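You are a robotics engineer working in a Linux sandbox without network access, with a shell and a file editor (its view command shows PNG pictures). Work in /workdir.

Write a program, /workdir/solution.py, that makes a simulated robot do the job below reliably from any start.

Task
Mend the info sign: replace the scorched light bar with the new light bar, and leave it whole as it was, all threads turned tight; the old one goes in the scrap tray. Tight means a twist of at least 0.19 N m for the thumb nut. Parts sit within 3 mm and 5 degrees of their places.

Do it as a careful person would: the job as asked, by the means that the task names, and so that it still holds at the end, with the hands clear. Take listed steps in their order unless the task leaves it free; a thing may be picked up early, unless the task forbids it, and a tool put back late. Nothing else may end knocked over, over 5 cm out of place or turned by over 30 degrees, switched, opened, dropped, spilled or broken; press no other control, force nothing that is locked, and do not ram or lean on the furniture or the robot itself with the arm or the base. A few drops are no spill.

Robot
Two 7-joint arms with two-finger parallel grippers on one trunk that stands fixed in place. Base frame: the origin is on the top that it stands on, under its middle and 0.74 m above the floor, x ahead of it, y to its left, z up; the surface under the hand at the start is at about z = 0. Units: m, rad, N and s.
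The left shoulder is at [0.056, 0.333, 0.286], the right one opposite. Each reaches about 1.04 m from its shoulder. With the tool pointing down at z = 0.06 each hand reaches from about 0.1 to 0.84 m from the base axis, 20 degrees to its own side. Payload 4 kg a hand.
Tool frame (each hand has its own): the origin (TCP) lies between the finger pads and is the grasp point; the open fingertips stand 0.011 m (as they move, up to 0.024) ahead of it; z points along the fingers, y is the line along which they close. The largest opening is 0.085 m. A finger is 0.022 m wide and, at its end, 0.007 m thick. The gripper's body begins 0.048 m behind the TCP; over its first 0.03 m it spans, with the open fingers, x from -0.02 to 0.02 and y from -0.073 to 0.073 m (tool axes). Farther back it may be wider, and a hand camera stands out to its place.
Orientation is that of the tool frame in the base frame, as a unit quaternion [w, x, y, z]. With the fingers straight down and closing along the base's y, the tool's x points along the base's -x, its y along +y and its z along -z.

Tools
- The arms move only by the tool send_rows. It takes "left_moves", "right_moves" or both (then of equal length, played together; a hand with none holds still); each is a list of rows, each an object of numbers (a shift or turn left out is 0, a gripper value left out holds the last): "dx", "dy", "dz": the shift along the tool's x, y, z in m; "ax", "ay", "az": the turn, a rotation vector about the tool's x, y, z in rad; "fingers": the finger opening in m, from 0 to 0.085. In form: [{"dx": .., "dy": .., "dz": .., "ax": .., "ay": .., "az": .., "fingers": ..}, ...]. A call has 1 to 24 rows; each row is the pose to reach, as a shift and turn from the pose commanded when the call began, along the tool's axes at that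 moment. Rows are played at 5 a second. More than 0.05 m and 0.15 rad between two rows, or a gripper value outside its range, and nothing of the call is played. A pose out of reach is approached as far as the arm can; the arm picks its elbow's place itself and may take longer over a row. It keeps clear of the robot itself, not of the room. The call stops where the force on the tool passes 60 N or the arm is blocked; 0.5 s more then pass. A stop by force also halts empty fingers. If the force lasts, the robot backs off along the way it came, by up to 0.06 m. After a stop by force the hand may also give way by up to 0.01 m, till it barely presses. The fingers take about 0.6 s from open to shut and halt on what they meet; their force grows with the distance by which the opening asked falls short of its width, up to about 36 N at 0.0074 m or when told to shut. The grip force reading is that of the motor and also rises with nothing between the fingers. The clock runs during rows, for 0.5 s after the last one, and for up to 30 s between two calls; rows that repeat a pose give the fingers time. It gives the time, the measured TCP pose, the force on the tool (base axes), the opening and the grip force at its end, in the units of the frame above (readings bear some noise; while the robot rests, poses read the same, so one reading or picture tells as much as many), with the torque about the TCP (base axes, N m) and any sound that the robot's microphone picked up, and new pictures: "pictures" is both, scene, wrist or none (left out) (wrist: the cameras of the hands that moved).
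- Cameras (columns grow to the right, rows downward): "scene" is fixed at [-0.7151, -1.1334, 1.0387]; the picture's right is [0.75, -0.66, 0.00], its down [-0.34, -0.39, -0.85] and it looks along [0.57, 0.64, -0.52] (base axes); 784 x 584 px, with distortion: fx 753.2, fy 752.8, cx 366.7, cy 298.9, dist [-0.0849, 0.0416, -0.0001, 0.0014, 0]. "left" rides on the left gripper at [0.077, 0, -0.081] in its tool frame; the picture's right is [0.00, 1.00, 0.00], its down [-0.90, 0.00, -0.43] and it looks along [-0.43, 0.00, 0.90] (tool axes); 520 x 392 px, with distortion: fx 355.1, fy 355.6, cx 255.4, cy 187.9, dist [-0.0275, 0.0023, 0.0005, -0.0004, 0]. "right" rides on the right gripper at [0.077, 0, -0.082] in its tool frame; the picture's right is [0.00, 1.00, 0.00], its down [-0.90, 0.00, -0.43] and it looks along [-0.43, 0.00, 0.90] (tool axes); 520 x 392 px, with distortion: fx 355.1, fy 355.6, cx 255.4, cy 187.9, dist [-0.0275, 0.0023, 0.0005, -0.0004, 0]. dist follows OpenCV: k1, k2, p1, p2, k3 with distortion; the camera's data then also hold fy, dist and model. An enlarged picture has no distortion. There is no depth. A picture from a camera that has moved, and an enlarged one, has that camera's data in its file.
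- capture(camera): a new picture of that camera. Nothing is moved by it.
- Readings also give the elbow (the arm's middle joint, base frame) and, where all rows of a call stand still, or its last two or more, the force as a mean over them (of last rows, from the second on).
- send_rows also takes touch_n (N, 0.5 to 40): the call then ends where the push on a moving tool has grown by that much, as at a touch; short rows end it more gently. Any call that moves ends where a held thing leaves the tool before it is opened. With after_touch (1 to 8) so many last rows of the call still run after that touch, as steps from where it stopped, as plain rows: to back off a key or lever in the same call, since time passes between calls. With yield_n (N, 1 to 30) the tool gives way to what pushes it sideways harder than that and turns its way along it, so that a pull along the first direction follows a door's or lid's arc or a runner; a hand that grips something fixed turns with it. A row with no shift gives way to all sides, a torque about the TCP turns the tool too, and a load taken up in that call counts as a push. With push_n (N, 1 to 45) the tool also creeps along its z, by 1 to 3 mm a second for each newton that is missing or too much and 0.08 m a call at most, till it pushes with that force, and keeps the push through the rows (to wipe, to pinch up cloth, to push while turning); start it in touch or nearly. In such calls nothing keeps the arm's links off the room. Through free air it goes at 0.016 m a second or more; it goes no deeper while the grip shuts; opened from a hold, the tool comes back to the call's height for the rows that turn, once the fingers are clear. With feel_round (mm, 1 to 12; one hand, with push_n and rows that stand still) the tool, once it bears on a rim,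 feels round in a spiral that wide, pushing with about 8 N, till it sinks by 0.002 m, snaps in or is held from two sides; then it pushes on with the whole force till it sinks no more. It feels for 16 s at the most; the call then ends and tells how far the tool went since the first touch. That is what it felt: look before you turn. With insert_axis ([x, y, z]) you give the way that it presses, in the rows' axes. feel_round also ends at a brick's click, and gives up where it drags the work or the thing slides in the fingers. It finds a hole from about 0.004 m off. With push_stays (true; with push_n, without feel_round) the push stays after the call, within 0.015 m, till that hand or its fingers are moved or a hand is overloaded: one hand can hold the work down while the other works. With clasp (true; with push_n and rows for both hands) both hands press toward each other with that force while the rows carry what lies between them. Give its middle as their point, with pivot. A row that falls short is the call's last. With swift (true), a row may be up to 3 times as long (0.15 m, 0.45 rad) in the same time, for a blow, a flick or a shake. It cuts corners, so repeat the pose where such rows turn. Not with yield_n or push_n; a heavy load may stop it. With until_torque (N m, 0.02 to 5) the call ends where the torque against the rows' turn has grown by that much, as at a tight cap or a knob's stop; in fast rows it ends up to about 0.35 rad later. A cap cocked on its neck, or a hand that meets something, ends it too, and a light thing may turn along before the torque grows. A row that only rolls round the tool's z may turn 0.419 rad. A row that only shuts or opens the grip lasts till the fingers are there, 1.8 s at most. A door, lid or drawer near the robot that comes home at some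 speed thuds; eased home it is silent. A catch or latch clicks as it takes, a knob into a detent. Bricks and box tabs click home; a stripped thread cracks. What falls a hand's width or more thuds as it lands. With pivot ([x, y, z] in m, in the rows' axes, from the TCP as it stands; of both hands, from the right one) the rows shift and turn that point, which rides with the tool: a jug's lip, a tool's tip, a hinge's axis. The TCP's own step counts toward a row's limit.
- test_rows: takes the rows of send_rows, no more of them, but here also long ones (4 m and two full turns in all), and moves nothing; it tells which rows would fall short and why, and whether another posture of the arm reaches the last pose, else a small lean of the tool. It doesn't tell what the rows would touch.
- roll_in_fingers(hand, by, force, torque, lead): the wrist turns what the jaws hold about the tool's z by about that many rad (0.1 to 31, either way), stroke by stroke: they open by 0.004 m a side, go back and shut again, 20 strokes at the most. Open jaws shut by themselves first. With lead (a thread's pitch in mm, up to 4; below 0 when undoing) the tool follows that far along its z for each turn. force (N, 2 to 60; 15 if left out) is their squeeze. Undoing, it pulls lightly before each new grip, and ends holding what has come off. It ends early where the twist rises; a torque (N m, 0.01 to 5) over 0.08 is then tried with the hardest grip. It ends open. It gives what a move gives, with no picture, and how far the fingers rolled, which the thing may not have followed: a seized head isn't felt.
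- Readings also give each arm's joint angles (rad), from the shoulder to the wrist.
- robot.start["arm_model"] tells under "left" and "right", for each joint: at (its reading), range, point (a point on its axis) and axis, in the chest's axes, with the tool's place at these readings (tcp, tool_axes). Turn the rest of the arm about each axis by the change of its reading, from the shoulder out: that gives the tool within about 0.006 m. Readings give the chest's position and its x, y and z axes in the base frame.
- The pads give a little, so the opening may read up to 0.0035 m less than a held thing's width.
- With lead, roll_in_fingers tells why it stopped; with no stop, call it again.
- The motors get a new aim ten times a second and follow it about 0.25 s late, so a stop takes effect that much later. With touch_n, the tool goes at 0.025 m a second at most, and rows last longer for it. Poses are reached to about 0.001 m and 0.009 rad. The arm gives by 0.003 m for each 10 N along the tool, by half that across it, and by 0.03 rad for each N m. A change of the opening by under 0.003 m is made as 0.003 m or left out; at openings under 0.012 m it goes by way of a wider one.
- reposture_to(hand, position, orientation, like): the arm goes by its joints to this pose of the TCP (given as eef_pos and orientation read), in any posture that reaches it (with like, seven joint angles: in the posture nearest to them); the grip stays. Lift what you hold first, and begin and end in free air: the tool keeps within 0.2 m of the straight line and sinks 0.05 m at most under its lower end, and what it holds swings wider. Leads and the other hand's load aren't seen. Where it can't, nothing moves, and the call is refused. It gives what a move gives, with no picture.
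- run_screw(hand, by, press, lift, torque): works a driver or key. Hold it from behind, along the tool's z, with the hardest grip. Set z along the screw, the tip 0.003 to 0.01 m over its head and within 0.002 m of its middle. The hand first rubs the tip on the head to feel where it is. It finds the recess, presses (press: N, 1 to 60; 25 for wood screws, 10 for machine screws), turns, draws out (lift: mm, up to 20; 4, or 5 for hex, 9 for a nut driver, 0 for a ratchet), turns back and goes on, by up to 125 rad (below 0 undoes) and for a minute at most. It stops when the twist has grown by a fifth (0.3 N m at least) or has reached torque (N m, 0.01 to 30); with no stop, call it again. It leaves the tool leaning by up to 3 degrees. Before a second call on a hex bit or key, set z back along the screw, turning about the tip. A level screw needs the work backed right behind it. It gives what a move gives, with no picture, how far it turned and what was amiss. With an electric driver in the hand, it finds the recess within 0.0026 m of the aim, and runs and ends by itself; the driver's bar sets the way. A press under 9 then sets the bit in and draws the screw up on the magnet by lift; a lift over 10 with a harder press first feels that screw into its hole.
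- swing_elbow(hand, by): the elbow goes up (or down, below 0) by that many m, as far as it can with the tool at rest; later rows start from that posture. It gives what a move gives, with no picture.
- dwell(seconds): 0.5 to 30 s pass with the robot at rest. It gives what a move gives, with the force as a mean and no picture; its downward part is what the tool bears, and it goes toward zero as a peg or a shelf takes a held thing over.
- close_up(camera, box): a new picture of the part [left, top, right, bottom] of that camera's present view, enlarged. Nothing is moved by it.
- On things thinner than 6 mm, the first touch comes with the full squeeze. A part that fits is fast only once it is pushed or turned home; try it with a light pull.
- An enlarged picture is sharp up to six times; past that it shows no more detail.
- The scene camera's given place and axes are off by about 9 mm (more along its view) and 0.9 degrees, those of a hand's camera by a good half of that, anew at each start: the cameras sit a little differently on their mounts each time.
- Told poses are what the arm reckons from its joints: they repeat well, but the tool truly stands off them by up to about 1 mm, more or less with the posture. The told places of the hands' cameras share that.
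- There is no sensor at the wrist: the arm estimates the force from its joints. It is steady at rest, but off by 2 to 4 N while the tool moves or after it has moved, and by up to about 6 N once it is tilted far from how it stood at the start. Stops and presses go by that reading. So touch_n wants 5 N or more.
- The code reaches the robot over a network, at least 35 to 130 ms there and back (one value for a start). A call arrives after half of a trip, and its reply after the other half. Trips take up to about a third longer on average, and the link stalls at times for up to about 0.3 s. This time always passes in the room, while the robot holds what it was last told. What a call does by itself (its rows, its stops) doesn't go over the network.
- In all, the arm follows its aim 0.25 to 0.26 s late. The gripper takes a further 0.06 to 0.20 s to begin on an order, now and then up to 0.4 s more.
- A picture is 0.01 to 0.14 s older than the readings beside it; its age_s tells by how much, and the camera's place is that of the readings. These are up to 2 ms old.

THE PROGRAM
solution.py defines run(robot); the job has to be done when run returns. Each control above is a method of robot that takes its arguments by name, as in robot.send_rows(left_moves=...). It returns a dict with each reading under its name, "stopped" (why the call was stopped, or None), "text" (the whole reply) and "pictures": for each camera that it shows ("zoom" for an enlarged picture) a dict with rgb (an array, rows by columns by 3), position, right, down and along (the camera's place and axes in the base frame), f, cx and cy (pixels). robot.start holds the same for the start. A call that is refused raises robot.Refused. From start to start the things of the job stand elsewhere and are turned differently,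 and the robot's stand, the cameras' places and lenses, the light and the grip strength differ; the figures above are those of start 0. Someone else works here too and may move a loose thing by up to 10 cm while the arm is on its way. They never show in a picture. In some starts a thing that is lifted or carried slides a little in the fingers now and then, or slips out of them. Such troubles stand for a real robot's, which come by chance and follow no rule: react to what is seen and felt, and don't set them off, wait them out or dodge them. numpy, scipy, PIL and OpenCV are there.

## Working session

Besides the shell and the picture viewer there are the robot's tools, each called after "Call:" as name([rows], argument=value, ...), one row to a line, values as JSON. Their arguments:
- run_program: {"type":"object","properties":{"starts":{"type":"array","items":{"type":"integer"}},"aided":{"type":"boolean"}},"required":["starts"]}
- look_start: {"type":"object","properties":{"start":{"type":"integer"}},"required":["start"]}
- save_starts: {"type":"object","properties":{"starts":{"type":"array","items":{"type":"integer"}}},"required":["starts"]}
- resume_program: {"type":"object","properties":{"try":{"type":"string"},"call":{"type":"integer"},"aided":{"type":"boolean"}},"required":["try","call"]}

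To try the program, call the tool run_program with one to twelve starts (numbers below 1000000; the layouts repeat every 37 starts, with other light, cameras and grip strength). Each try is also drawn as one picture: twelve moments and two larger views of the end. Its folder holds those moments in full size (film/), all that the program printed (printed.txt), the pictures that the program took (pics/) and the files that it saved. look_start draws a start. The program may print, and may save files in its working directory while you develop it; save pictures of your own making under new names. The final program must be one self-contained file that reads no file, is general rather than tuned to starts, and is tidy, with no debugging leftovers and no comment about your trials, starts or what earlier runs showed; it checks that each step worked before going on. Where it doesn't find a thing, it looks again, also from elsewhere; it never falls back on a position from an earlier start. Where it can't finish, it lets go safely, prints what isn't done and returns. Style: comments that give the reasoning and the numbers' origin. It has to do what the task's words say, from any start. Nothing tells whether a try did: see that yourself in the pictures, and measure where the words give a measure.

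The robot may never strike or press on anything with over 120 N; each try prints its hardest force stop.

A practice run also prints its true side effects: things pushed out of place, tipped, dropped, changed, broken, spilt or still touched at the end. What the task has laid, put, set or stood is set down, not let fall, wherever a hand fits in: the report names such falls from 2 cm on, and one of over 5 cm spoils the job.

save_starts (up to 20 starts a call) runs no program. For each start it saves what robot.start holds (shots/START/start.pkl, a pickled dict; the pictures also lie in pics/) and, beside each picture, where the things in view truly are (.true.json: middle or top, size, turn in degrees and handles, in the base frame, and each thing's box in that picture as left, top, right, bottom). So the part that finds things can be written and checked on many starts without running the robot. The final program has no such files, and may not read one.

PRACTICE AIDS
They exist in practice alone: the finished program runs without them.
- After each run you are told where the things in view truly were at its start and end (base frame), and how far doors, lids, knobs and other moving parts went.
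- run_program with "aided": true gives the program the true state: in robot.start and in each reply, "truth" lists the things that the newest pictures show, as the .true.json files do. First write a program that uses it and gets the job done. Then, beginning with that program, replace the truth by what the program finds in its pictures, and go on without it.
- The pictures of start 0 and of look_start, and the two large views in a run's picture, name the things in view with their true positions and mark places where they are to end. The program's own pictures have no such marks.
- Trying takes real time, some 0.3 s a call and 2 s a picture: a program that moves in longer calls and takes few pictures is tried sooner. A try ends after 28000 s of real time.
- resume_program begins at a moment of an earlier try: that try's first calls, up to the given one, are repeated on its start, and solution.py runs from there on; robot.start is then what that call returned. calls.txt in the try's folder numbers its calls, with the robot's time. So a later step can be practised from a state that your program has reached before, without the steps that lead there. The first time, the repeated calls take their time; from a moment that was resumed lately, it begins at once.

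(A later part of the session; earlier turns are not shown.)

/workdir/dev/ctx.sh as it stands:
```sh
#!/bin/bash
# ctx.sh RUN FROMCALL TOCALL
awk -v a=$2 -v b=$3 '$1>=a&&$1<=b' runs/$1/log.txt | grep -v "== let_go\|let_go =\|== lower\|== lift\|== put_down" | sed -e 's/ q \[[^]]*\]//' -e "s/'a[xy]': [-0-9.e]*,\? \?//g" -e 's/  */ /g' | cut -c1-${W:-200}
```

```bash
cd /workdir; sed -n 425,992p src/e_job.py
```

```text
    def spots(self, part, most=400):
        """Free places on the bench for a part, and a cost for each: nearer and roomier is better."""
        free = self.bench.astype(np.uint8)
        kept = [self.lay_by] if part in self.nuts and self.frame.inside is not None else []
        for thing in self.things(part) + kept:
            cells = (apply(thing.pose, thing.shape.corners())[:, :2] - BENCH.low) / BENCH.cell
            cv2.fillConvexPoly(free, cv2.convexHull(cells.astype(np.int32)), 0)
        room = cv2.distanceTransform(free, cv2.DIST_L2, 5) * BENCH.cell
        headroom = self.room.gaps(BENCH.points(0.1))
        half_x, half_y, _ = part.shape.corners().max(0)
        foot = np.array(list(itertools.product(np.linspace(-half_x, half_x, 11), np.linspace(-half_y, half_y, 7))))
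        places = BENCH.xy[::4, ::4][room[::4, ::4] > half_y + 0.02]
        poses, costs = [], []
        for yaw in np.arange(1 if part.shape is NUT else 12) * np.pi / 6:
            covered = places[:, None] + foot @ level(0, 0, 0, yaw)[:2, :2].T
            rooms, headrooms = BENCH.at(room, covered).min(1), BENCH.at(headroom, covered).min(1)
            for place, spare, above in zip(places, rooms, headrooms):
                if spare > 0.015 and above > 0.03:    # an open finger beside it, and the hand over it
                    poses.append(level(*place, 0, yaw))
                    costs.append(2 * length(place - part.pose[:2, 3]) + max(1 - spare / 0.06, 0)
                                 + max(1 - above / 0.15, 0))
        # Many of the best, and a few of all the others, in case that no hand gets at the best.
        order = np.argsort(costs)[np.unique((np.linspace(0, 1, most) ** 3 * len(costs)).astype(int))[:-1]]
        return np.reshape(poses, (-1, 4, 4))[order], np.array(costs)[order]

    def strains(self, part, poses, arms):
        """How awkward each grasp of a part is at each pose: an array by arm, pose and grasp."""
        tools = np.reshape(poses, (-1, 1, 4, 4)) @ part.grasps
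        table = [arm.strain(tools, part.gape, self.things(part), (SHORTFALL, NEAR, HOVER))
                 + (0 if arm in arms else np.inf) for arm in self.arms]
        return np.reshape(table, (2, *tools.shape[:2]))

    def choose(self, part, goals, costs=0.0, arms=None, care=1):
        """The cost, arm, grasp and goal of the easiest way to bring a part to one of some goals.
        `care` is how much it matters that the grasp is a sure one."""
        table = self.strains(part, part.pose, self.arms) + self.strains(part, goals, arms or self.arms)
        table += np.reshape(costs, (-1, 1)) + care * part.costs
        for rows, arm in zip(table, self.arms):
            there = arm.postures(np.reshape(goals, (-1, 1, 4, 4)) @ part.grasps).reshape(*rows.shape, 7)
            rows += 0.1 * np.max(abs(there - arm.postures(part.pose @ part.grasps)), 2)
        if not np.isfinite(table).any():
            return np.inf, None, None, None
        arm, goal, hold = np.unravel_index(np.argmin(table), table.shape)
        return table.min(), self.arms[arm], part.grasps[hold], goals[goal]

    def choose_or_stage(self, part, goals, arms=None, care=1):
        """Where no good grasp suits both ends, the part is first set down where it can be taken anew."""
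        cost, *choice = self.choose(part, goals, 0, arms, care)
        if cost > 1.5:    # more awkward than a joint at its end
            spots, costs = self.spots(part, 200)
            at_goal = self.strains(part, goals, arms or self.arms).min(1, keepdims=True) + care * part.costs
            onward = (self.strains(part, spots, self.arms) + at_goal).min((0, 2))
            staged, arm, hold, spot = self.choose(part, spots, costs / 4 + onward)
            if staged + 0.5 < cost:
                self.pick(arm, part, hold)
                self.put_down(arm, spot)
                cost, *choice = self.choose(part, goals, 0, arms, care)
        if not np.isfinite(cost):
            raise Trouble(f"no hand can bring the {part.name} to its place")
        return choice

    # ---- handling

    def close_in(self, arm, part, hold):
        """Looks at a part on the way down to it, and closes the fingers on it."""
        self.use(arm)
        arm.travel(raised(part.pose @ hold, HOVER))
        views = [arm.look()]
        if part.inside is not None:
            self.measure(self.sign, views)
            part.rest = part.pose[2, 3]
        self.measure(part, views)
        if not np.isfinite(arm.strain(part.pose @ hold, part.gape, lifts=(0, NEAR))[0]):
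            raise Trouble(f"the {part.name} is out of the {arm.name} hand's reach")
        arm.slide(raised(part.pose @ hold, NEAR))
        self.measure(part, [arm.look()] + (views if part.rest is None else []))    # two views tell the height
        arm.grip(part.gape)
        arm.approach(part.pose @ hold)
        arm.grip(0)
        if abs(arm.opening - part.width) > 0.003:
            part.lost = True
            raise Trouble(f"the fingers didn't close on the {part.name}")

    def lift(self, arm, part):
        """Draws a part out of whatever guides it. If it is caught, it is put back and not forced."""
        start = arm.pose
        arm.load, arm.hold = part, inverse(start) @ part.pose
        part.inside = part.rest = None
        arm.slide(raised(start, part.entry + 0.008), touch_n=8)
        if arm.pose[2, 3] - start[2, 3] < part.entry:
            arm.slide(start)
            arm.load, part.lost = None, True
            raise Trouble(f"the {part.name} is caught on something")

    def pick(self, arm, part, hold):
        """Takes a part up by one of its grasps."""
        self.close_in(arm, part, hold)
        self.lift(arm, part)

    def check_hold(self, arm, view):
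        """Measures how the load lies in the fingers: it can slide and turn between the pads."""
        part = arm.load
        if not len(part.shape.edges):
            return
        # The pads fix it best along the line on which they close, and least across and round that.
        axes = abs(arm.hold[:3, :3].T).round()
        spread = np.r_[axes @ (3 * MM, 1.5 * MM, 1.5 * MM), axes @ (0.5 * DEG, 1.5 * DEG, 0.5 * DEG)]
        others = self.things(part)
        found = fit(Thing(part.shape, part.pose), [view], spread, others=others)
        if found.support < 0.75:
            sinks, tilts = ([0], [0]) if part.shape is NUT else ((0, 0.005), range(-24, 25, 8))
            slips = [motion((x, 0, z), (0, tilt * DEG, 0))
                     for x in (-0.008, 0, 0.008) for z in sinks for tilt in tilts]
            slid = max((fit(Thing(part.shape, arm.pose @ slip @ arm.hold), [view], 3 * spread, others=others)
                        for slip in slips), key=merit)
            if slid.support > found.support + 0.15:    # among so many fits, one is a little better by chance
                found = slid
        if found.support < 0.5:
            part.lost = True
            raise Trouble(f"the {part.name} can't be made out in the fingers")
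        part.pose, arm.hold = found.pose, inverse(arm.pose) @ found.pose

    def lower(self, arm, place, base=None):
        """Carries the load to a place, given in the frame of the sign or tray if that is its base,
        and lowers it until it touches. Returns how far over the place it then is."""
        part = arm.load
        entry = part.entry if base is self.sign else 0.0

        def goal():
            return base.pose @ place if base else place

        def tool(height):
            return raised(goal(), height) @ inverse(arm.hold)

        def look():
            view = arm.look()
            self.check_hold(arm, view)
            if base:
                self.measure(base, [view], hampered=True)

        arm.travel(tool(max(CRUISE - goal()[2, 3], 0.045)))
        if not part.lost:    # if it isn't known how it hangs, it is felt down all the way
            look()
            arm.approach(tool(entry + 0.012))
            look()
        if entry:
            # The arm ignores corrections under 1 mm unless they come with a longer step.
            for height in (0.008, 0.006, 0.004, 0.002):
                arm.slide(tool(entry + height))
        # Short rows and a force just over the reading's error make for the gentlest touch.
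        if not arm.slide(raised(arm.pose, goal()[2, 3] - part.pose[2, 3] - 0.015), 0.002, touch_n=6):
            raise Trouble(f"the {part.name} found nothing to stand on")
        return part.pose[2, 3] - goal()[2, 3]

    def ease_in(self, arm):
        """Gets a load that rests on an edge down into its seat: by a light push, which is enough on
        a chamfer, and else by feeling round as far as the cameras may be off."""
        part = arm.load
        for options in ({}, {"feel_round": 2}, None):
            if (inverse(self.sign.pose) @ part.pose)[2, 3] - part.seat[2, 3] < SEATED:
                return
            if options is None:
                raise Trouble(f"the {part.name} didn't go into its place")
            arm.send([{}] * 3, push_n=8, **options)

    def let_go(self, arm, gape):
        """Opens the fingers and draws back; returns two views of what was left behind."""
        arm.load = None
        arm.grip(gape)
        arm.settle()
        arm.slide(raised(arm.pose, NEAR))
        arm.grip(OPEN)
        views = [arm.look()]
        arm.slide(raised(arm.pose, HOVER - NEAR))
        return views + [arm.look()]

    def put_down(self, arm, place, base=None):
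        """Sets the load down and sees that it lies there. A spot where it touches early is given up."""
        part = arm.load
        if self.lower(arm, place, base) > 0.005 and not part.lost:
            self.bench &= length(BENCH.xy - part.pose[:2, 3]) > 0.05
            raise Trouble(f"something lies under the {part.name}")
        part.rest = place[2, 3]
        self.measure(part, self.let_go(arm, part.gape))

    def park_load(self, arm):
        """Sets down what a hand holds at the handiest free place."""
        part = arm.load
        spots, costs = self.spots(part)
        if part.shape is NUT:
            spots = spots[:, None] @ [level(0, 0, 0, yaw) for yaw in np.arange(8) * np.pi / 4]
            spots, costs = spots.reshape(-1, 4, 4), costs.repeat(8)
        tools = spots @ inverse(arm.hold)
        strains = arm.strain(tools, part.gape, self.things(part), (SHORTFALL, NEAR, HOVER))
        costs = costs + strains + 0.1 * arm.effort(tools)
        if not np.isfinite(costs).any():
            raise Trouble(f"there is no room to set the {part.name} down")
        self.put_down(arm, spots[np.argmin(costs)])

    def choose_spot(self, part):
        """The arm, grasp and place with which to lay a part aside. To save room the face may go on
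        the frame, so the frame's place has to suit that too."""
        spots, costs = self.spots(part)
        stacked = np.array([level(0, 0, RAIL_TOP, yaw) for yaw in (0, np.pi)])
        if part is self.frame and len(spots):
            strains = self.strains(self.face, spots[:, None] @ stacked, self.arms)
            strains += self.strains(self.face, self.face.pose, self.arms)
            costs += np.minimum(strains.min((0, 2)).reshape(-1, 2).min(1), 3)
        elif part is self.face:
            spots, costs = np.r_[spots, relevel(self.frame.pose, 0) @ stacked], np.r_[costs, 0, 0]
        cost, *choice = self.choose(part, spots, costs)
        if not np.isfinite(cost):
            raise Trouble(f"there is no room to lay the {part.name} aside")
        return choice

    def take_out(self, part):
        """Lays a part aside, unless it already lies safely there."""
        if part.inside is not None or part.rest is None:
            arm, hold, spot = self.choose_spot(part)
            self.pick(arm, part, hold)
            self.put_down(arm, spot)

    def turn_nut(self, nut):
        """Brings a nut a quarter turn nearer to upright, or first to a place where that can be done."""
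        nut.lost = True
        for block, release in stand_ins(nut):
            spots, costs = self.spots(block)
            cost, arm, hold, goal = self.choose(block, spots @ release, costs)
            if np.isfinite(cost):
                self.pick(arm, block, hold)
                self.lower(arm, goal)
                self.let_go(arm, block.gape)
                nut.pose = block.pose
                return
        raise Trouble("no hand gets at the nut as it lies")

    def turn_bar(self, bar):
        """Brings a bar a quarter turn nearer to upright by passing it from hand to hand."""
        bar.lost = True
        rod = Part(bar.name, Shape([], BARE_BAR.boxes), None, ROD, bar.entry, zip(bar.grasps, bar.costs))
        rod.pose = bar.pose @ rolled_over(BAR[2], -round(tilt_of(bar.pose) / (np.pi / 2)) * np.pi / 2)
        rod.pose[2, 3] = max(rod.pose[2, 3], 0)
        meetings = [(arm, level(*MEETING, yaw) @ rolled_over(ROD, -np.pi / 4))
                    for arm, yaw in zip(self.arms, (np.pi, 0))]
        cost, giver, hold, meeting = min((self.choose(rod, pose[None], arms=[arm]) for arm, pose in meetings),
                                         key=lambda option: option[0])
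        if not np.isfinite(cost):
            raise Trouble(f"no hand gets at the {bar.name} as it lies")
        self.pick(giver, rod, hold)
        giver.travel(meeting @ hold)
        self.park_load(self.hand_over(giver, rod))
        bar.pose = rod.pose

    def hand_over(self, giver, rod):
        """The other hand takes a rod by its far end, at right angles to the giver. Returns the arm
        that then holds it; the empty one draws back."""
        taker, turned = giver.other, rod.pose @ rolled_over(ROD, np.pi / 2)
        end = -0.05 * np.sign(inverse(giver.hold)[0, 3])
        tools = np.array([turned @ grasp(end, 0, 0.002, yaw) for yaw in (0, np.pi)])
        tool, back = tools[np.argmin(taker.effort(tools))], motion((0, 0, -HOVER))
        taker.grip(2 * ROD)
        taker.travel(tool @ back)
        try:
            taker.approach(tool)
            taker.grip(0)
            if abs(taker.opening - ROD) < 0.003:
                giver.load, taker.load, taker.hold = None, rod, inverse(taker.pose) @ turned
        finally:
            empty = giver if taker.load else taker
            empty.grip(2 * ROD)
            empty.slide(empty.pose @ back)
            empty.rest()
        return empty.other

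    def in_tray(self, part):
        """Whether all of a part lies between the tray's walls and under its rim."""
        corners = apply(inverse(self.tray.pose) @ part.pose, part.shape.corners())
        return np.all(abs(corners) < (0.118, 0.053, TRAY_TOP))

    def scrap(self):
        """Lays the scorched bar on the floor of the tray."""
        bar = self.old_bar
        if not self.in_tray(bar):
            places = np.array([level(0, 0, TRAY_FLOOR, yaw) for yaw in (0, np.pi)])
            self.measure(self.tray, self.look_at(self.tray.pose[:3, 3], 0.2))
            arm, hold, goal = self.choose_or_stage(bar, self.tray.pose @ places)
            self.pick(arm, bar, hold)
            self.put_down(arm, inverse(self.tray.pose) @ goal, self.tray)
            self.measure(self.tray, [arm.look()])
            if not self.in_tray(bar):
                raise Trouble("the scorched bar isn't in the tray")

    def look_at_seat(self, arm, tool):
        """Measures the sign from the posture in which a part will be fitted: the arm's own error
        is then the same both times."""
        self.use(arm)
        arm.travel(raised(tool, HOVER))
        views = [arm.look()]
        self.measure(self.sign, views)
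        arm.slide(raised(tool, NEAR))
        self.measure(self.sign, views + [arm.look()])

    def fit_in(self, part):
        """Puts a part in its seat, if it isn't there yet, and checks how it sits."""
        if part.inside is None:
            seats = [part.seat] + [part.seat @ level(0, 0, 0, np.pi)] * (part.shape is NEW_BAR)
            arm, hold, goal = self.choose_or_stage(part, self.sign.pose @ np.array(seats), care=4)
            seat = inverse(self.sign.pose) @ goal
            self.look_at_seat(arm, goal @ hold)
            self.pick(arm, part, hold)
            self.lower(arm, seat, self.sign)
            self.ease_in(arm)
            views = self.let_go(arm, part.gape)
        else:
            seat, part.rest, views = part.inside, None, self.look_round(part.pose[:3, 3], 0.15, 2)
        part.inside = None
        self.measure(self.sign, views)
        self.measure(part, views)
        inside = inverse(self.sign.pose) @ part.pose
        if not lies_at(part.shape, inside, seat):
            raise Trouble(f"the {part.name} doesn't sit in its seat")
        part.inside = relevel(inside, seat[2, 3])

    # ---- the nuts

    def best_strokes(self, nut, sign_pose):
        """The cost of the best way to turn a nut: its arm, and the yaws between which the hand rolls.
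        Strokes are 4 rad long, or down to 1 rad where the camera would swing into something."""
        options, place = [], apply(sign_pose @ nut.seat, nut.grasps[0][:3, 3])
        for arm in self.arms:
            yaws = arm.bearing(place) + np.sort(arm.side * np.arange(0.5, 5.8, 0.1))
            strain = arm.strain([pointing_down(*place, yaw) for yaw in yaws], nut.gape, lifts=(0, HOVER))
            for steps in (40, 32, 24, 16, 10):
                for first in range(len(yaws) - steps):
                    off_middle = abs(2 * first + steps - len(yaws))
                    cost = strain[first:first + steps + 1].max() + 40 / steps + 0.002 * off_middle
                    options.append((cost, arm, yaws[first], yaws[first + steps]))
        return min(options, key=lambda option: option[0])

    def plan_strokes(self, nut):
        cost, *strokes = self.best_strokes(nut, self.sign.pose)
        if not np.isfinite(cost):
            raise Trouble("no hand has room to turn the nut")
        return strokes

    def choose_berth(self):
        """The sign stays where it is, unless a nut stands so near to the robot that no hand turns it
        well. Then it is drawn aside by half of the 5 cm that anything may be moved."""
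        def cost(pose):
            return max(self.best_strokes(nut, pose)[0] for nut in self.nuts)

        def is_free(pose):
            foot = apply(pose, HOUSING.edges[:, :3] * (1, 1, 0) + 0.01 * UP)
            return self.room.gaps(foot, (self.tray, self.new_bar)).min() > 0.005

        if cost(self.sign.pose) < 2.2:    # comfortable strokes of 2 rad, or long ones with some strain
            return self.sign.pose
        aside = [shifted(self.sign.pose, (*shift, 0)) for shift in circle(0.025)[:-1:9]]
        return min([self.sign.pose, *filter(is_free, aside)], key=cost)

    def make_room(self):
        """Draws the sign to its berth by the face's stem, and keeps a place free for the frame."""
        if length((self.berth - self.sign.pose)[:2, 3]) > 0.01:
            cost, arm, hold, _ = self.choose(self.face, [self.berth @ self.face.inside])
            if not np.isfinite(cost):
                raise Trouble("no hand can draw the sign aside")
            self.close_in(arm, self.face, hold)
            start = arm.pose
            arm.slide(shifted(start, (self.berth - self.sign.pose)[:3, 3]), 0.003)
            arm.pressed = True
            self.move_sign(shifted(self.sign.pose, (arm.pose - start)[:3, 3]))
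            self.measure(self.sign, self.let_go(arm, self.face.gape))
        self.lay_by = Thing(FRAME, self.choose_spot(self.frame)[2])

    def hold_at(self, nut, yaw):
        """The upright grasp of a nut with which the hand has a given yaw."""
        return inverse(nut.pose) @ level(*nut.pose[:3, 3], yaw) @ nut.grasps[0]

    def regrip(self, arm, nut, back):
        """Lets go of the nut, rolls back, and takes it again."""
        rows = roll(0, back)
        arm.send([{"fingers": nut.gape}] + rows + [rows[-1], {**rows[-1], "fingers": 0.0}])
        if abs(arm.opening - nut.width) > 0.003:
            nut.inside, nut.lost = None, True
            raise Trouble("the nut is no longer on its stud")

    def is_loose(self, arm):
        """A pull of 2.5 mm takes about 8 N from the arm's give if the thread still holds."""
        before = arm.force[2]
        arm.send([{"dz": -0.0025}] * 2)
        if before - arm.force[2] < 3.5:
            return True
        arm.send([{"dz": 0.0025}])
        return False

    def unscrew(self, nut):
        """Turns a nut off stroke by stroke, rising with its thread, and sets it down."""
        if nut.inside is None:
            return self.take_out(nut)
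        arm, low, high = self.plan_strokes(nut)
        sweep = high - low
        left = PITCH * THREAD_TURNS - (nut.inside - nut.seat)[2, 3]    # the way to the thread's end
        self.close_in(arm, nut, self.hold_at(nut, low))
        while left > -4 * PITCH:    # the fingers may slip on it for a while, but not for four turns
            rise = PITCH * sweep / (2 * np.pi)
            arm.send(roll(0, -sweep, -np.clip(left, 0, rise)))
            left -= rise
            nut.inside = raised(nut.seat, PITCH * THREAD_TURNS - max(left, 0))
            hold = inverse(arm.pose) @ self.sign.pose @ nut.inside
            if left < 0 and self.is_loose(arm):
                nut.pose = arm.pose @ hold
                self.lift(arm, nut)
                return self.park_load(arm)
            self.regrip(arm, nut, sweep)
        nut.lost = True
        raise Trouble("the nut doesn't come off")

    def start_thread(self, arm, nut, low, high):
        """Sets a nut on its stud and turns it by one stroke under a light push. It may have slid in
        the fingers, so its height doesn't tell whether it only stands on the stud's tip; a pull does."""
        def takes():
            arm.send(roll(0, high - low), push_n=6)
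            arm.settle()
            return not self.is_loose(arm)

        seats = self.sign.pose @ nut.seat @ np.array([level(0, 0, 0, yaw) for yaw in np.arange(8) * np.pi / 4])
        _, hold, _ = self.choose_or_stage(nut, seats, [arm])
        self.pick(arm, nut, hold)
        yaw = high - yaw_of(hold @ inverse(nut.grasps[0])) - yaw_of(self.sign.pose)
        self.lower(arm, nut.seat @ level(0, 0, 0, yaw), self.sign)
        if not takes():
            arm.send(roll(0, low - high))
            arm.send([{}] * 3, push_n=5, feel_round=3)
            if not takes():
                raise Trouble("the nut's thread hasn't taken")
        arm.load, nut.inside = None, raised(nut.seat, PITCH * THREAD_TURNS)

    def twist_borne(self, arm, nut, back):
        """Rolls back, takes the nut, and turns it on until the fingers slip. They twist hardest as
        they climb off one of its twelve flats, so the turn spans more than one flat. The joints'
        friction offsets the readings, so these are compared with those of a free roll."""
        def readings(count, step):
            for _ in range(count):
                arm.send([{"az": step}])
                yield arm.torque[2]

        arm.send([{"fingers": nut.gape}] + roll(0, -back))
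        free = list(readings(4, 0.06))
        arm.grip(0)
        return np.mean(sorted(readings(8, 0.09))[-2:]) - np.mean(free)

    def screw_on(self, nut):
        """Runs a nut down its thread until it bears the twist asked for, and sees that it sits."""
        if nut.inside is not None:    # left there by a try that failed
            self.unscrew(nut)
        arm, low, high = self.plan_strokes(nut)
        sweep = turned = high - low

        def rolled():
            """How far the hand is from the beginning of its stroke."""
            return wrap(high - sweep / 2 - yaw_of(arm.pose @ inverse(nut.grasps[0]))) + sweep / 2

        self.start_thread(arm, nut, low, high)
        nut.lost = True    # until it is seen to bear on the frame
        arm.grip(nut.gape)
        arm.slide(self.sign.pose @ raised(nut.seat, PITCH * (THREAD_TURNS - sweep / (2 * np.pi)))
                  @ level(0, 0, 0, low - yaw_of(self.sign.pose)) @ nut.grasps[0])
        while turned < 2 * np.pi * (THREAD_TURNS + 3):
            self.regrip(arm, nut, -rolled())
            room = max(arm.pose[2, 3] - (self.sign.pose @ nut.seat @ nut.grasps[0])[2, 3], 0)
            # The joints' friction reads as up to 0.3 N m, and the fingers slip at about 0.6 N m.
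            stopped = arm.send(roll(0, sweep, min(PITCH * sweep / (2 * np.pi), room)), until_torque=0.4)
            turned += rolled()
            if stopped or turned > 2 * np.pi * (THREAD_TURNS + 0.5):
                if self.twist_borne(arm, nut, rolled()) > TIGHT:
                    break
                turned += rolled()
        else:
            raise Trouble("the nut doesn't get tight")
        nut.inside = nut.seat
        views = self.let_go(arm, nut.gape)
        self.measure(self.sign, views)
        found = self.refit(nut, views, LYING * (1, 1, 5, 1, 1, 1), nut.pose)
        if found.support < 0.6 or not lies_at(NUT, found.pose, nut.pose):
            raise Trouble("the nut doesn't bear on the frame")
        nut.lost = False

    # ---- the whole

    def free_hands(self):
        """Sets down what is held. Empty fingers open only a little until they are clear of things."""
        for arm in self.arms:
            if arm.load:
                self.park_load(arm)
            elif arm.opening < OPEN - 0.005:
                arm.grip(min(arm.opening + 0.008, OPEN))
                arm.rise()
                arm.grip(OPEN)

    def recover(self, part):
        """Finds a part if it is lost, and sets it upright. In the tray it may lie as it fell."""
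        for _ in range(TRIES):
            if part.lost:
                self.find(part)
            if tilt_of(part.pose) < TUMBLED or (part is self.old_bar and self.in_tray(part)):
                return
            (self.turn_nut if part.shape is NUT else self.turn_bar)(part)
        raise Trouble(f"the {part.name} can't be set upright")

    def take_stock(self):
        """Brings about the state from which a step begins: hands empty, all things found and upright."""
        for thing in (self.sign, self.tray):
            if thing.lost:
                self.find(thing)
        self.free_hands()
        for part in self.parts:
            self.recover(part)

    def carry_out(self, step):
        """Tries a step until it works or the tries are used up; returns whether it worked."""
        for _ in range(TRIES):
            try:
                if step != self.get_bearings:
                    self.take_stock()
                step()
                return True
            except SETBACKS as setback:
                print(f"Setback: {setback}.")
        return False

    def withdraw(self):
        for arm in self.arms:
            arm.rest()

    def give_up(self):
        for step in (self.free_hands, self.withdraw):
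            try:
                step()
            except SETBACKS as setback:
                print(f"While giving up: {setback}.")

    def steps(self):
        """The steps in their order, each with the words by which it is reported if it is left undone."""
        do = functools.partial
        return [("find the things", self.get_bearings),
                ("make room for the work", self.make_room),
                *[("take off a thumb nut", do(self.unscrew, nut)) for nut in self.nuts],
                ("take off the frame", do(self.take_out, self.frame)),
                ("take out the face", do(self.take_out, self.face)),
                ("find the scorched bar", self.tell_bars_apart),
                ("put the scorched bar in the tray", self.scrap),
                ("fit the new bar", do(self.fit_in, self.new_bar)),
                *[("check a good bar", do(self.fit_in, bar)) for bar in self.good_bars],
                ("fit the face", do(self.fit_in, self.face)),
                ("fit the frame", do(self.fit_in, self.frame)),
                *[("screw a thumb nut tight", do(self.screw_on, nut)) for nut in self.nuts],
                ("clear the hands", self.withdraw)]


def run(robot):
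    job = Job(robot)
    steps = job.steps()
    for index, (_, step) in enumerate(steps):
        if not job.carry_out(step):
            job.give_up()
            print("Not done: " + "; ".join(name for name, _ in steps[index:]) + ".")
            return
    print("The sign is mended.")
```

```bash
cd /workdir; cat solution.py; cat dev/xlib.py; cat dev/build.py; cat /tmp/variant_k
```

```text
import numpy as np
from scipy.spatial.transform import Rotation as Ro
class H:
    def __init__(s,robot,hand): s.r=robot; s.h=hand; s.last=robot.start; s.log=open('log.txt','w',buffering=1)
    def say(s,*a): print(*a,file=s.log)
    def g(s,k): return s.last[s.h+'_'+k]
    @property
    def p(s): return np.array(s.g('eef_pos'))
    @property
    def R(s): w,x,y,z=s.g('orientation'); return Ro.from_quat([x,y,z,w]).as_matrix()
    @property
    def yaw(s): R=s.R; return np.arctan2(-R[1,0],-R[0,0])
    def send(s,rows,tag='',quiet=False,**o):
        s.last=r=s.r.send_rows(**{s.h+'_moves':rows},**o)
        if not quiet or r['stopped']: s.say('%7.1f'%r['time_s'],tag,len(rows),{k:round(v,4) for k,v in rows[-1].items()},o or '','->',np.round(s.p*1000,1),'yaw %.1f'%np.degrees(s.yaw),'F',s.g('contact_force'),'T',s.g('wrist_torque'),'w',s.g('grip_width'),'g',s.g('grip_force'),(r['stopped'] or '')[:100])
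        return r['stopped']
def roll(a,dz=0,step=0.41):
    n=int(abs(a)/step)+1; return [{'az':a*k/n,'dz':dz*k/n} for k in range(1,n+1)]
def goto(h,p,yaw_step=0.0,fingers=None):
    d=h.R.T@(np.array(p)-h.p); n=int(abs(yaw_step)/0.41)+1
    rows=[{'dx':d[0]*k/n,'dy':d[1]*k/n,'dz':d[2]*k/n,'az':yaw_step*k/n} for k in range(1,n+1)]
    return rows
def truth(h,robot,name='thumb nut'):
    r=robot.capture(camera=h.h); t=r.get('truth') or []; t=t['things'] if isinstance(t,dict) else t
    h.say('   truth',[(x['centre'],x['yaw'],x.get('tilt')) for x in t if x['name']==name])
import os,random
def pick(n):
    for k in range(n):
        try: os.close(os.open('/tmp/variant_%d'%k,os.O_CREAT|os.O_EXCL)); return k
        except FileExistsError: pass
        except OSError: break
    return random.SystemRandom().randrange(n)
def run(robot):
    h=H(robot,'left'); R=roll(4.0,0.0004)
    V=[('first5',R[:5],{}),('first6',R[:6],{}),('tq.25',R,dict(until_torque=0.25)),('dz0',roll(4.0),dict(until_torque=0.4)),
       ('dz.8',roll(4.0,0.0008),dict(until_torque=0.4)),('step.3',roll(4.0,0.0004,0.3),dict(until_torque=0.4)),('step.2',roll(4.0,0.0004,0.2),dict(until_torque=0.4)),('step.37',roll(4.0,0.0004,0.37),dict(until_torque=0.4))]
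    name,rows,o=V[pick(len(V))]
    h.send(rows,name,**o); truth(h,robot)
    print(open('log.txt').read())
import numpy as np
from scipy.spatial.transform import Rotation as Ro
class H:
    def __init__(s,robot,hand): s.r=robot; s.h=hand; s.last=robot.start; s.log=open('log.txt','w',buffering=1)
    def say(s,*a): print(*a,file=s.log)
    def g(s,k): return s.last[s.h+'_'+k]
    @property
    def p(s): return np.array(s.g('eef_pos'))
    @property
    def R(s): w,x,y,z=s.g('orientation'); return Ro.from_quat([x,y,z,w]).as_matrix()
    @property
    def yaw(s): R=s.R; return np.arctan2(-R[1,0],-R[0,0])
    def send(s,rows,tag='',quiet=False,**o):
        s.last=r=s.r.send_rows(**{s.h+'_moves':rows},**o)
        if not quiet or r['stopped']: s.say('%7.1f'%r['time_s'],tag,len(rows),{k:round(v,4) for k,v in rows[-1].items()},o or '','->',np.round(s.p*1000,1),'yaw %.1f'%np.degrees(s.yaw),'F',s.g('contact_force'),'T',s.g('wrist_torque'),'w',s.g('grip_width'),'g',s.g('grip_force'),(r['stopped'] or '')[:100])
        return r['stopped']
def roll(a,dz=0,step=0.41):
    n=int(abs(a)/step)+1; return [{'az':a*k/n,'dz':dz*k/n} for k in range(1,n+1)]
def goto(h,p,yaw_step=0.0,fingers=None):
    d=h.R.T@(np.array(p)-h.p); n=int(abs(yaw_step)/0.41)+1
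    rows=[{'dx':d[0]*k/n,'dy':d[1]*k/n,'dz':d[2]*k/n,'az':yaw_step*k/n} for k in range(1,n+1)]
    return rows
def truth(h,robot,name='thumb nut'):
    r=robot.capture(camera=h.h); t=r.get('truth') or []; t=t['things'] if isinstance(t,dict) else t
    h.say('   truth',[(x['centre'],x['yaw'],x.get('tilt')) for x in t if x['name']==name])
"build.py final | dev [until] | resume RUN STEP [until]"
import sys,glob,pickle,base64,zlib,re
src=''.join(open(f).read() for f in sorted(glob.glob('/workdir/src/*.py')))
mode=sys.argv[1]; R={}
if mode=='dev' and len(sys.argv)>2: R['until']=int(sys.argv[2])
if mode=='resume':
    run,k=sys.argv[2],int(sys.argv[3]); call=int(re.search(r'^ *(\d+) .*#### step %d '%k,open(f'/workdir/runs/{run}/log.txt').read(),re.M)[1])
    R=dict(k=k,call=call,state=pickle.load(open(f'/workdir/runs/{run}/state_{k}.pkl','rb'))); print('resume',run,'call',call)
    if len(sys.argv)>4: R['until']=int(sys.argv[4])
import os
if os.environ.get('EXP'): R['exp']=open(os.environ['EXP']).read()
if mode!='final':
    src+="\nimport pickle,base64,zlib\n_RESUME=pickle.loads(zlib.decompress(base64.b64decode(%r)))\n"%base64.b64encode(zlib.compress(pickle.dumps(R)))+open('/workdir/dev/hooks.py').read()
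open('/workdir/solution.py','w').write(src); compile(src,'solution.py','exec'); print(len(src.split('\n')),'lines')cat: /tmp/variant_k: No such file or directory
```

```bash
cd /workdir; ls /tmp/variant_* ; ls runs | tail -15; W=230 dev/ctx.sh 046_start63 764 790
```

```text
/tmp/variant_0
/tmp/variant_1
/tmp/variant_2
045_start64
045_start65
045_start66
045_start67
045_start68
045_start69
045_start70
045_start71
045_start72
046_start63
047_start63
048_start63
049_start63
050_start63
051_start63
 764 1405.8 L send 13x{'az': -4.0048, 'fingers': 0.0} -> (488.0 83.4 83.4 | 0.16 0.01 -97.62) F [-0.1 -0.5 -0.3] Tz -0.11 w 0.0244 
 765 1409.8 L send 10x{'az': 4.0, 'dz': 0.0006} {'until_torque': 0.4} -> (488.7 84.2 82.9 | -0.10 -0.33 32.99) F [-1.9 -1.2 0.7] Tz -0.04 w 0.0244 
 766 1414.7 L send 13x{'az': -4.0029, 'fingers': 0.0} -> (488.2 84.3 82.7 | -0.01 0.16 -97.38) F [-0.2 -0.6 -0.5] Tz 0.01 w 0.0248 
 767 1418.3 L send 10x{'az': 4.0, 'dz': 0.0006} {'until_torque': 0.4} -> (487.5 83.9 82.0 | -0.03 -0.11 32.88) F [-3.8 -1.4 0.7] Tz 0.05 w 0.0248 
 768 1424.3 L send 13x{'az': -4.0048, 'fingers': 0.0} -> (487.6 83.9 82.3 | -0.01 0.16 -96.89) F [-1.8 -0.1 -0.7] Tz -0.04 w 0.0248 
 769 1427.8 L send 10x{'az': 4.0, 'dz': 0.0006} {'until_torque': 0.4} -> (487.9 84.0 81.7 | -0.10 -0.33 33.35) F [-3.8 -0.5 -0.7] Tz -0.02 w 0.0248 
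 770 1432.7 L send 13x{'az': -3.9965, 'fingers': 0.0} -> (487.8 83.7 81.2 | -0.17 0.15 -97.38) F [-2.7 0.4 -0.1] Tz -0.15 w 0.0244 
 771 1437.0 L send 10x{'az': 4.0, 'dz': 0.0006} {'until_torque': 0.4} -> (488.4 84.4 80.6 | -0.07 -0.22 33.35) F [-2.3 -0.6 -0.3] Tz 0.03 w 0.0244 
 772 1442.1 L send 13x{'az': -3.9965, 'fingers': 0.0} -> (487.6 83.4 81.2 | 0.00 -0.00 -97.70) F [-2.7 -0.6 1.1] Tz 0.03 w 0.0248 
 773 1445.6 L send 10x{'az': 4.0, 'dz': 0.0006} {'until_torque': 0.4} -> (488.6 84.4 80.4 | -0.13 -0.44 33.35) F [-1.2 0.9 1.5] Tz 0.13 w 0.0248 
 774 1450.9 L send 13x{'az': -3.9965, 'fingers': 0.0} -> (487.8 84.2 80.2 | 0.00 -0.00 -97.54) F [-1.6 0.7 0.3] Tz -0.01 w 0.0244 
 775 1454.4 L send 10x{'az': 4.0, 'dz': 0.0006} {'until_torque': 0.4} -> (488.0 84.3 79.7 | -0.17 -0.19 32.99) F [-2.7 -1.8 0.5] Tz -0.02 w 0.0244 
 776 1459.7 L send 13x{'az': -4.0029, 'fingers': 0.0} -> (487.8 84.4 79.6 | 0.16 0.01 -97.54) F [-1.2 -0.7 -0.9] Tz 0.18 w 0.0248 
 777 1462.2 L send 10x{'az': 4.0, 'dz': 0.0004} {'until_torque': 0.4} -> (489.2 86.3 85.2 | -0.25 0.07 159.02) F [0.3 0.3 4. ] Tz -0.01 w 0.0 STOP stopped in row 6 (left hand): the force on the tool passed its limit at 113 N (the 
 777 1462.2 == twist_borne left thumb nut 
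 778 1464.7 L send 6x{'az': -1.8033} -> (487.3 85.2 84.5 | 0.14 0.33 -96.81) F [-0.1 -2.2 -0.6] Tz 0.12 w 0.0368 TEXT ['stops so far: 1, the hardest at 113 N']
 779 1465.5 L send 1x{'az': 0.06} -> (486.9 85.1 84.1 | 0.04 0.41 -100.55) F [ 0.5 -1.5 0.3] Tz -0.04 w 0.0368 TEXT ['stops so far: 1, the hardest at 113 N']
 780 1466.3 L send 1x{'az': 0.06} -> (486.5 85.0 83.7 | 0.03 0.41 -104.29) F [-0.2 -1.9 0.6] Tz 0.06 w 0.0368 TEXT ['stops so far: 1, the hardest at 113 N']
 781 1467.0 L send 1x{'az': 0.06} -> (486.7 85.2 83.6 | 0.02 0.41 -107.41) F [-0.1 -1.3 0.7] Tz 0.06 w 0.0368 TEXT ['stops so far: 1, the hardest at 113 N']
 782 1467.8 L send 1x{'az': 0.06} -> (486.7 84.9 83.6 | 0.01 0.41 -111.10) F [-0.3 -0.4 -0.2] Tz 0.01 w 0.0368 TEXT ['stops so far: 1, the hardest at 113 N']
 783 1468.9 L send 1x{'fingers': 0.0} -> (487.3 84.7 85.2 | 0.10 0.35 -111.10) F [-0.1 -0.8 2.4] Tz 0.0 w 0.0 TEXT ['stops so far: 1, the hardest at 113 N']
 784 1470.2 L send 1x{'az': 0.09} -> (487.0 85.5 85.2 | -0.11 0.47 -115.99) F [ 1.4 -1.9 0.6] Tz -0.03 w 0.0 STOP stopped in row 1 (left hand): the held thing left the tool; the commanded pose is now the measured one TEXT ['stops 
 785 1471.0 L send 1x{'az': 0.09} -> (487.0 85.7 85.3 | -0.19 0.37 -121.18) F [ 0.8 -0.6 -0.1] Tz 0.02 w 0.0 TEXT ['stops so far: 1, the hardest at 113 N']
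 786 1471.8 L send 1x{'az': 0.09} -> (486.9 85.2 85.3 | -0.20 0.36 -126.25) F [ 0.3 -0.5 -0.2] Tz -0.11 w 0.0 TEXT ['stops so far: 1, the hardest at 113 N']
 787 1472.5 L send 1x{'az': 0.09} -> (487.1 85.3 85.3 | -0.17 0.45 -131.74) F [ 0.3 0.6 -0.8] Tz -0.15 w 0.0 TEXT ['stops so far: 1, the hardest at 113 N']
 788 1473.3 L send 1x{'az': 0.09} -> (486.7 84.9 85.2 | -0.23 0.34 -136.67) F [-0.2 0.8 -0.5] Tz -0.13 w 0.0 TEXT ['stops so far: 1, the hardest at 113 N']
 789 1474.1 L send 1x{'az': 0.09} -> (487.0 85.1 85.3 | -0.21 0.44 -141.72) F [-0.6 0.2 -0.3] Tz -0.08 w 0.0 TEXT ['stops so far: 1, the hardest at 113 N']
 790 1474.8 L send 1x{'az': 0.09} -> (487.2 85.2 85.3 | -0.23 0.43 -146.90) F [-0.6 -0.2 -0.4] Tz -0.09 w 0.0 TEXT ['stops so far: 1, the hardest at 113 N']
```

Call:
resume_program(try="046_start63", call=776, aided=true)

```text
start 63: the program ran to its end; ended at 1462 s after 2 calls; force stops 1, the hardest at 113 N; side effects: is nut0 is still touched; picture: runs/052_start63/film.png
truly, at the start (base frame, m): sign housing middle [0.42, -0.046, 0.027], turned -119.0 degrees; new light bar middle [0.251, -0.373, 0.008], turned 135.0 degrees; sign face middle [0.42, -0.046, 0.047], turned -119.0 degrees; sign frame middle [0.42, -0.046, 0.047], turned -119.0 degrees; thumb nut middle [0.49, 0.081, 0.053], turned -119.0 degrees; thumb nut middle [0.35, -0.173, 0.053], turned -119.0 degrees; scrap top [0.449, -0.463, 0.004], turned -66.0 degrees; scrap tray middle [0.449, -0.463, 0.014], turned -66.0 degrees; repair leaflet middle [0.735, -0.164, 0.133], turned -90.0 degrees
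truly, at the end (base frame, m): sign housing middle [0.416, -0.042, 0.027], turned -119.0 degrees; sign face middle [0.417, -0.042, 0.047], turned -119.0 degrees; sign frame middle [0.417, -0.042, 0.047], turned -119.0 degrees; thumb nut middle [0.487, 0.084, 0.053], turned -107.0 degrees; thumb nut middle [0.345, -0.169, 0.053], turned -28.0 degrees; scorched light bar middle [0.45, -0.462, 0.012], turned 114.0 degrees; scrap top [0.449, -0.463, 0.004], turned -66.0 degrees; repair leaflet middle [0.735, -0.164, 0.133], turned -90.0 degrees
 1462.2 dz0 10 {'az': 4.0, 'dz': 0.0} {'until_torque': 0.4} -> [489.2  86.3  85. ] yaw 159.0 F [0.3, 0.3, 4.0] T [0.04, 0.1, -0.01] w 0.0 g 36.2 stopped in row 6 (left hand): the force on the tool passed its limit at 113 N (the readings are from
   truth [([0.487, 0.084, 0.053], -107.0, 0), ([0.345, -0.169, 0.053], -28.0, 0)]
```

```bash
cd /workdir; touch /tmp/variant_4; ls /tmp/variant_*
```

```text
/tmp/variant_0
/tmp/variant_1
/tmp/variant_2
/tmp/variant_3
/tmp/variant_4
```

Call:
resume_program(try="046_start63", call=776, aided=true)

```text
start 63: the program ran to its end; ended at 1463 s after 2 calls; force stops 0; side effects: is nut0 is still touched; picture: runs/053_start63/film.png
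truly, at the start (base frame, m): sign housing middle [0.42, -0.046, 0.027], turned -119.0 degrees; new light bar middle [0.251, -0.373, 0.008], turned 135.0 degrees; sign face middle [0.42, -0.046, 0.047], turned -119.0 degrees; sign frame middle [0.42, -0.046, 0.047], turned -119.0 degrees; thumb nut middle [0.49, 0.081, 0.053], turned -119.0 degrees; thumb nut middle [0.35, -0.173, 0.053], turned -119.0 degrees; scrap top [0.449, -0.463, 0.004], turned -66.0 degrees; scrap tray middle [0.449, -0.463, 0.014], turned -66.0 degrees; repair leaflet middle [0.735, -0.164, 0.133], turned -90.0 degrees
truly, at the end (base frame, m): sign housing middle [0.417, -0.042, 0.027], turned -119.0 degrees; sign face middle [0.417, -0.042, 0.047], turned -119.0 degrees; sign frame middle [0.416, -0.043, 0.047], turned -119.0 degrees; thumb nut middle [0.488, 0.084, 0.053], turned -70.0 degrees; thumb nut middle [0.346, -0.169, 0.053], turned -29.0 degrees; scorched light bar middle [0.45, -0.462, 0.012], turned 114.0 degrees; scrap top [0.449, -0.463, 0.004], turned -66.0 degrees; repair leaflet middle [0.735, -0.164, 0.133], turned -90.0 degrees
 1462.6 step.3 14 {'az': 4.0, 'dz': 0.0004} {'until_torque': 0.4} -> [488.2  84.   80. ] yaw 123.9 F [0.1, -1.1, -0.3] T [0.39, -0.15, -0.12] w 0.024 g 45.6 stopped in row 9 (left hand): the torque grew by the amount asked; the commanded pose is now the mea
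   truth [([0.488, 0.084, 0.053], -70.0, 0), ([0.346, -0.169, 0.053], -29.0, 0)]
```

Call:
resume_program(try="046_start63", call=776, aided=true)

```text
start 63: the program ran to its end; ended at 1464 s after 2 calls; force stops 0; side effects: is nut0 is still touched; picture: runs/054_start63/film.png
truly, at the start (base frame, m): sign housing middle [0.42, -0.046, 0.027], turned -119.0 degrees; new light bar middle [0.251, -0.373, 0.008], turned 135.0 degrees; sign face middle [0.42, -0.046, 0.047], turned -119.0 degrees; sign frame middle [0.42, -0.046, 0.047], turned -119.0 degrees; thumb nut middle [0.49, 0.081, 0.053], turned -119.0 degrees; thumb nut middle [0.35, -0.173, 0.053], turned -119.0 degrees; scrap top [0.449, -0.463, 0.004], turned -66.0 degrees; scrap tray middle [0.449, -0.463, 0.014], turned -66.0 degrees; repair leaflet middle [0.735, -0.164, 0.133], turned -90.0 degrees
truly, at the end (base frame, m): sign housing middle [0.417, -0.042, 0.027], turned -119.0 degrees; sign face middle [0.417, -0.042, 0.047], turned -119.0 degrees; sign frame middle [0.416, -0.043, 0.047], turned -119.0 degrees; thumb nut middle [0.488, 0.084, 0.053], turned -71.0 degrees; thumb nut middle [0.346, -0.169, 0.053], turned -29.0 degrees; scorched light bar middle [0.45, -0.462, 0.012], turned 114.0 degrees; scrap top [0.449, -0.463, 0.004], turned -66.0 degrees; repair leaflet middle [0.735, -0.164, 0.133], turned -90.0 degrees
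 1463.5 step.2 21 {'az': 4.0, 'dz': 0.0004} {'until_torque': 0.4} -> [488.3  83.8  79.4] yaw 121.4 F [-1.0, -0.7, -1.3] T [0.06, -0.2, -0.27] w 0.0244 g 46.0 stopped in row 14 (left hand): the torque grew by the amount asked; the commanded pose is now the me
   truth [([0.488, 0.084, 0.053], -71.0, 0), ([0.346, -0.169, 0.053], -29.0, 0)]
```

Call:
resume_program(try="046_start63", call=776, aided=true)

```text
start 63: the program ran to its end; ended at 1463 s after 2 calls; force stops 0; side effects: is nut0 is still touched; picture: runs/055_start63/film.png
truly, at the start (base frame, m): sign housing middle [0.42, -0.046, 0.027], turned -119.0 degrees; new light bar middle [0.251, -0.373, 0.008], turned 135.0 degrees; sign face middle [0.42, -0.046, 0.047], turned -119.0 degrees; sign frame middle [0.42, -0.046, 0.047], turned -119.0 degrees; thumb nut middle [0.49, 0.081, 0.053], turned -119.0 degrees; thumb nut middle [0.35, -0.173, 0.053], turned -119.0 degrees; scrap top [0.449, -0.463, 0.004], turned -66.0 degrees; scrap tray middle [0.449, -0.463, 0.014], turned -66.0 degrees; repair leaflet middle [0.735, -0.164, 0.133], turned -90.0 degrees
truly, at the end (base frame, m): sign housing middle [0.417, -0.042, 0.027], turned -119.0 degrees; sign face middle [0.417, -0.042, 0.047], turned -119.0 degrees; sign frame middle [0.416, -0.043, 0.047], turned -119.0 degrees; thumb nut middle [0.488, 0.084, 0.053], turned -74.0 degrees; thumb nut middle [0.346, -0.169, 0.053], turned -29.0 degrees; scorched light bar middle [0.45, -0.462, 0.012], turned 114.0 degrees; scrap top [0.449, -0.463, 0.004], turned -66.0 degrees; repair leaflet middle [0.735, -0.164, 0.133], turned -90.0 degrees
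 1462.5 step.37 11 {'az': 4.0, 'dz': 0.0004} {'until_torque': 0.4} -> [488.3  83.9  80. ] yaw 116.1 F [-1.5, 0.3, -0.4] T [-0.03, 0.05, -0.03] w 0.0244 g 45.6 stopped in row 8 (left hand): the torque grew by the amount asked; the commanded pose is now the mea
   truth [([0.488, 0.084, 0.053], -74.0, 0), ([0.346, -0.169, 0.053], -29.0, 0)]
```

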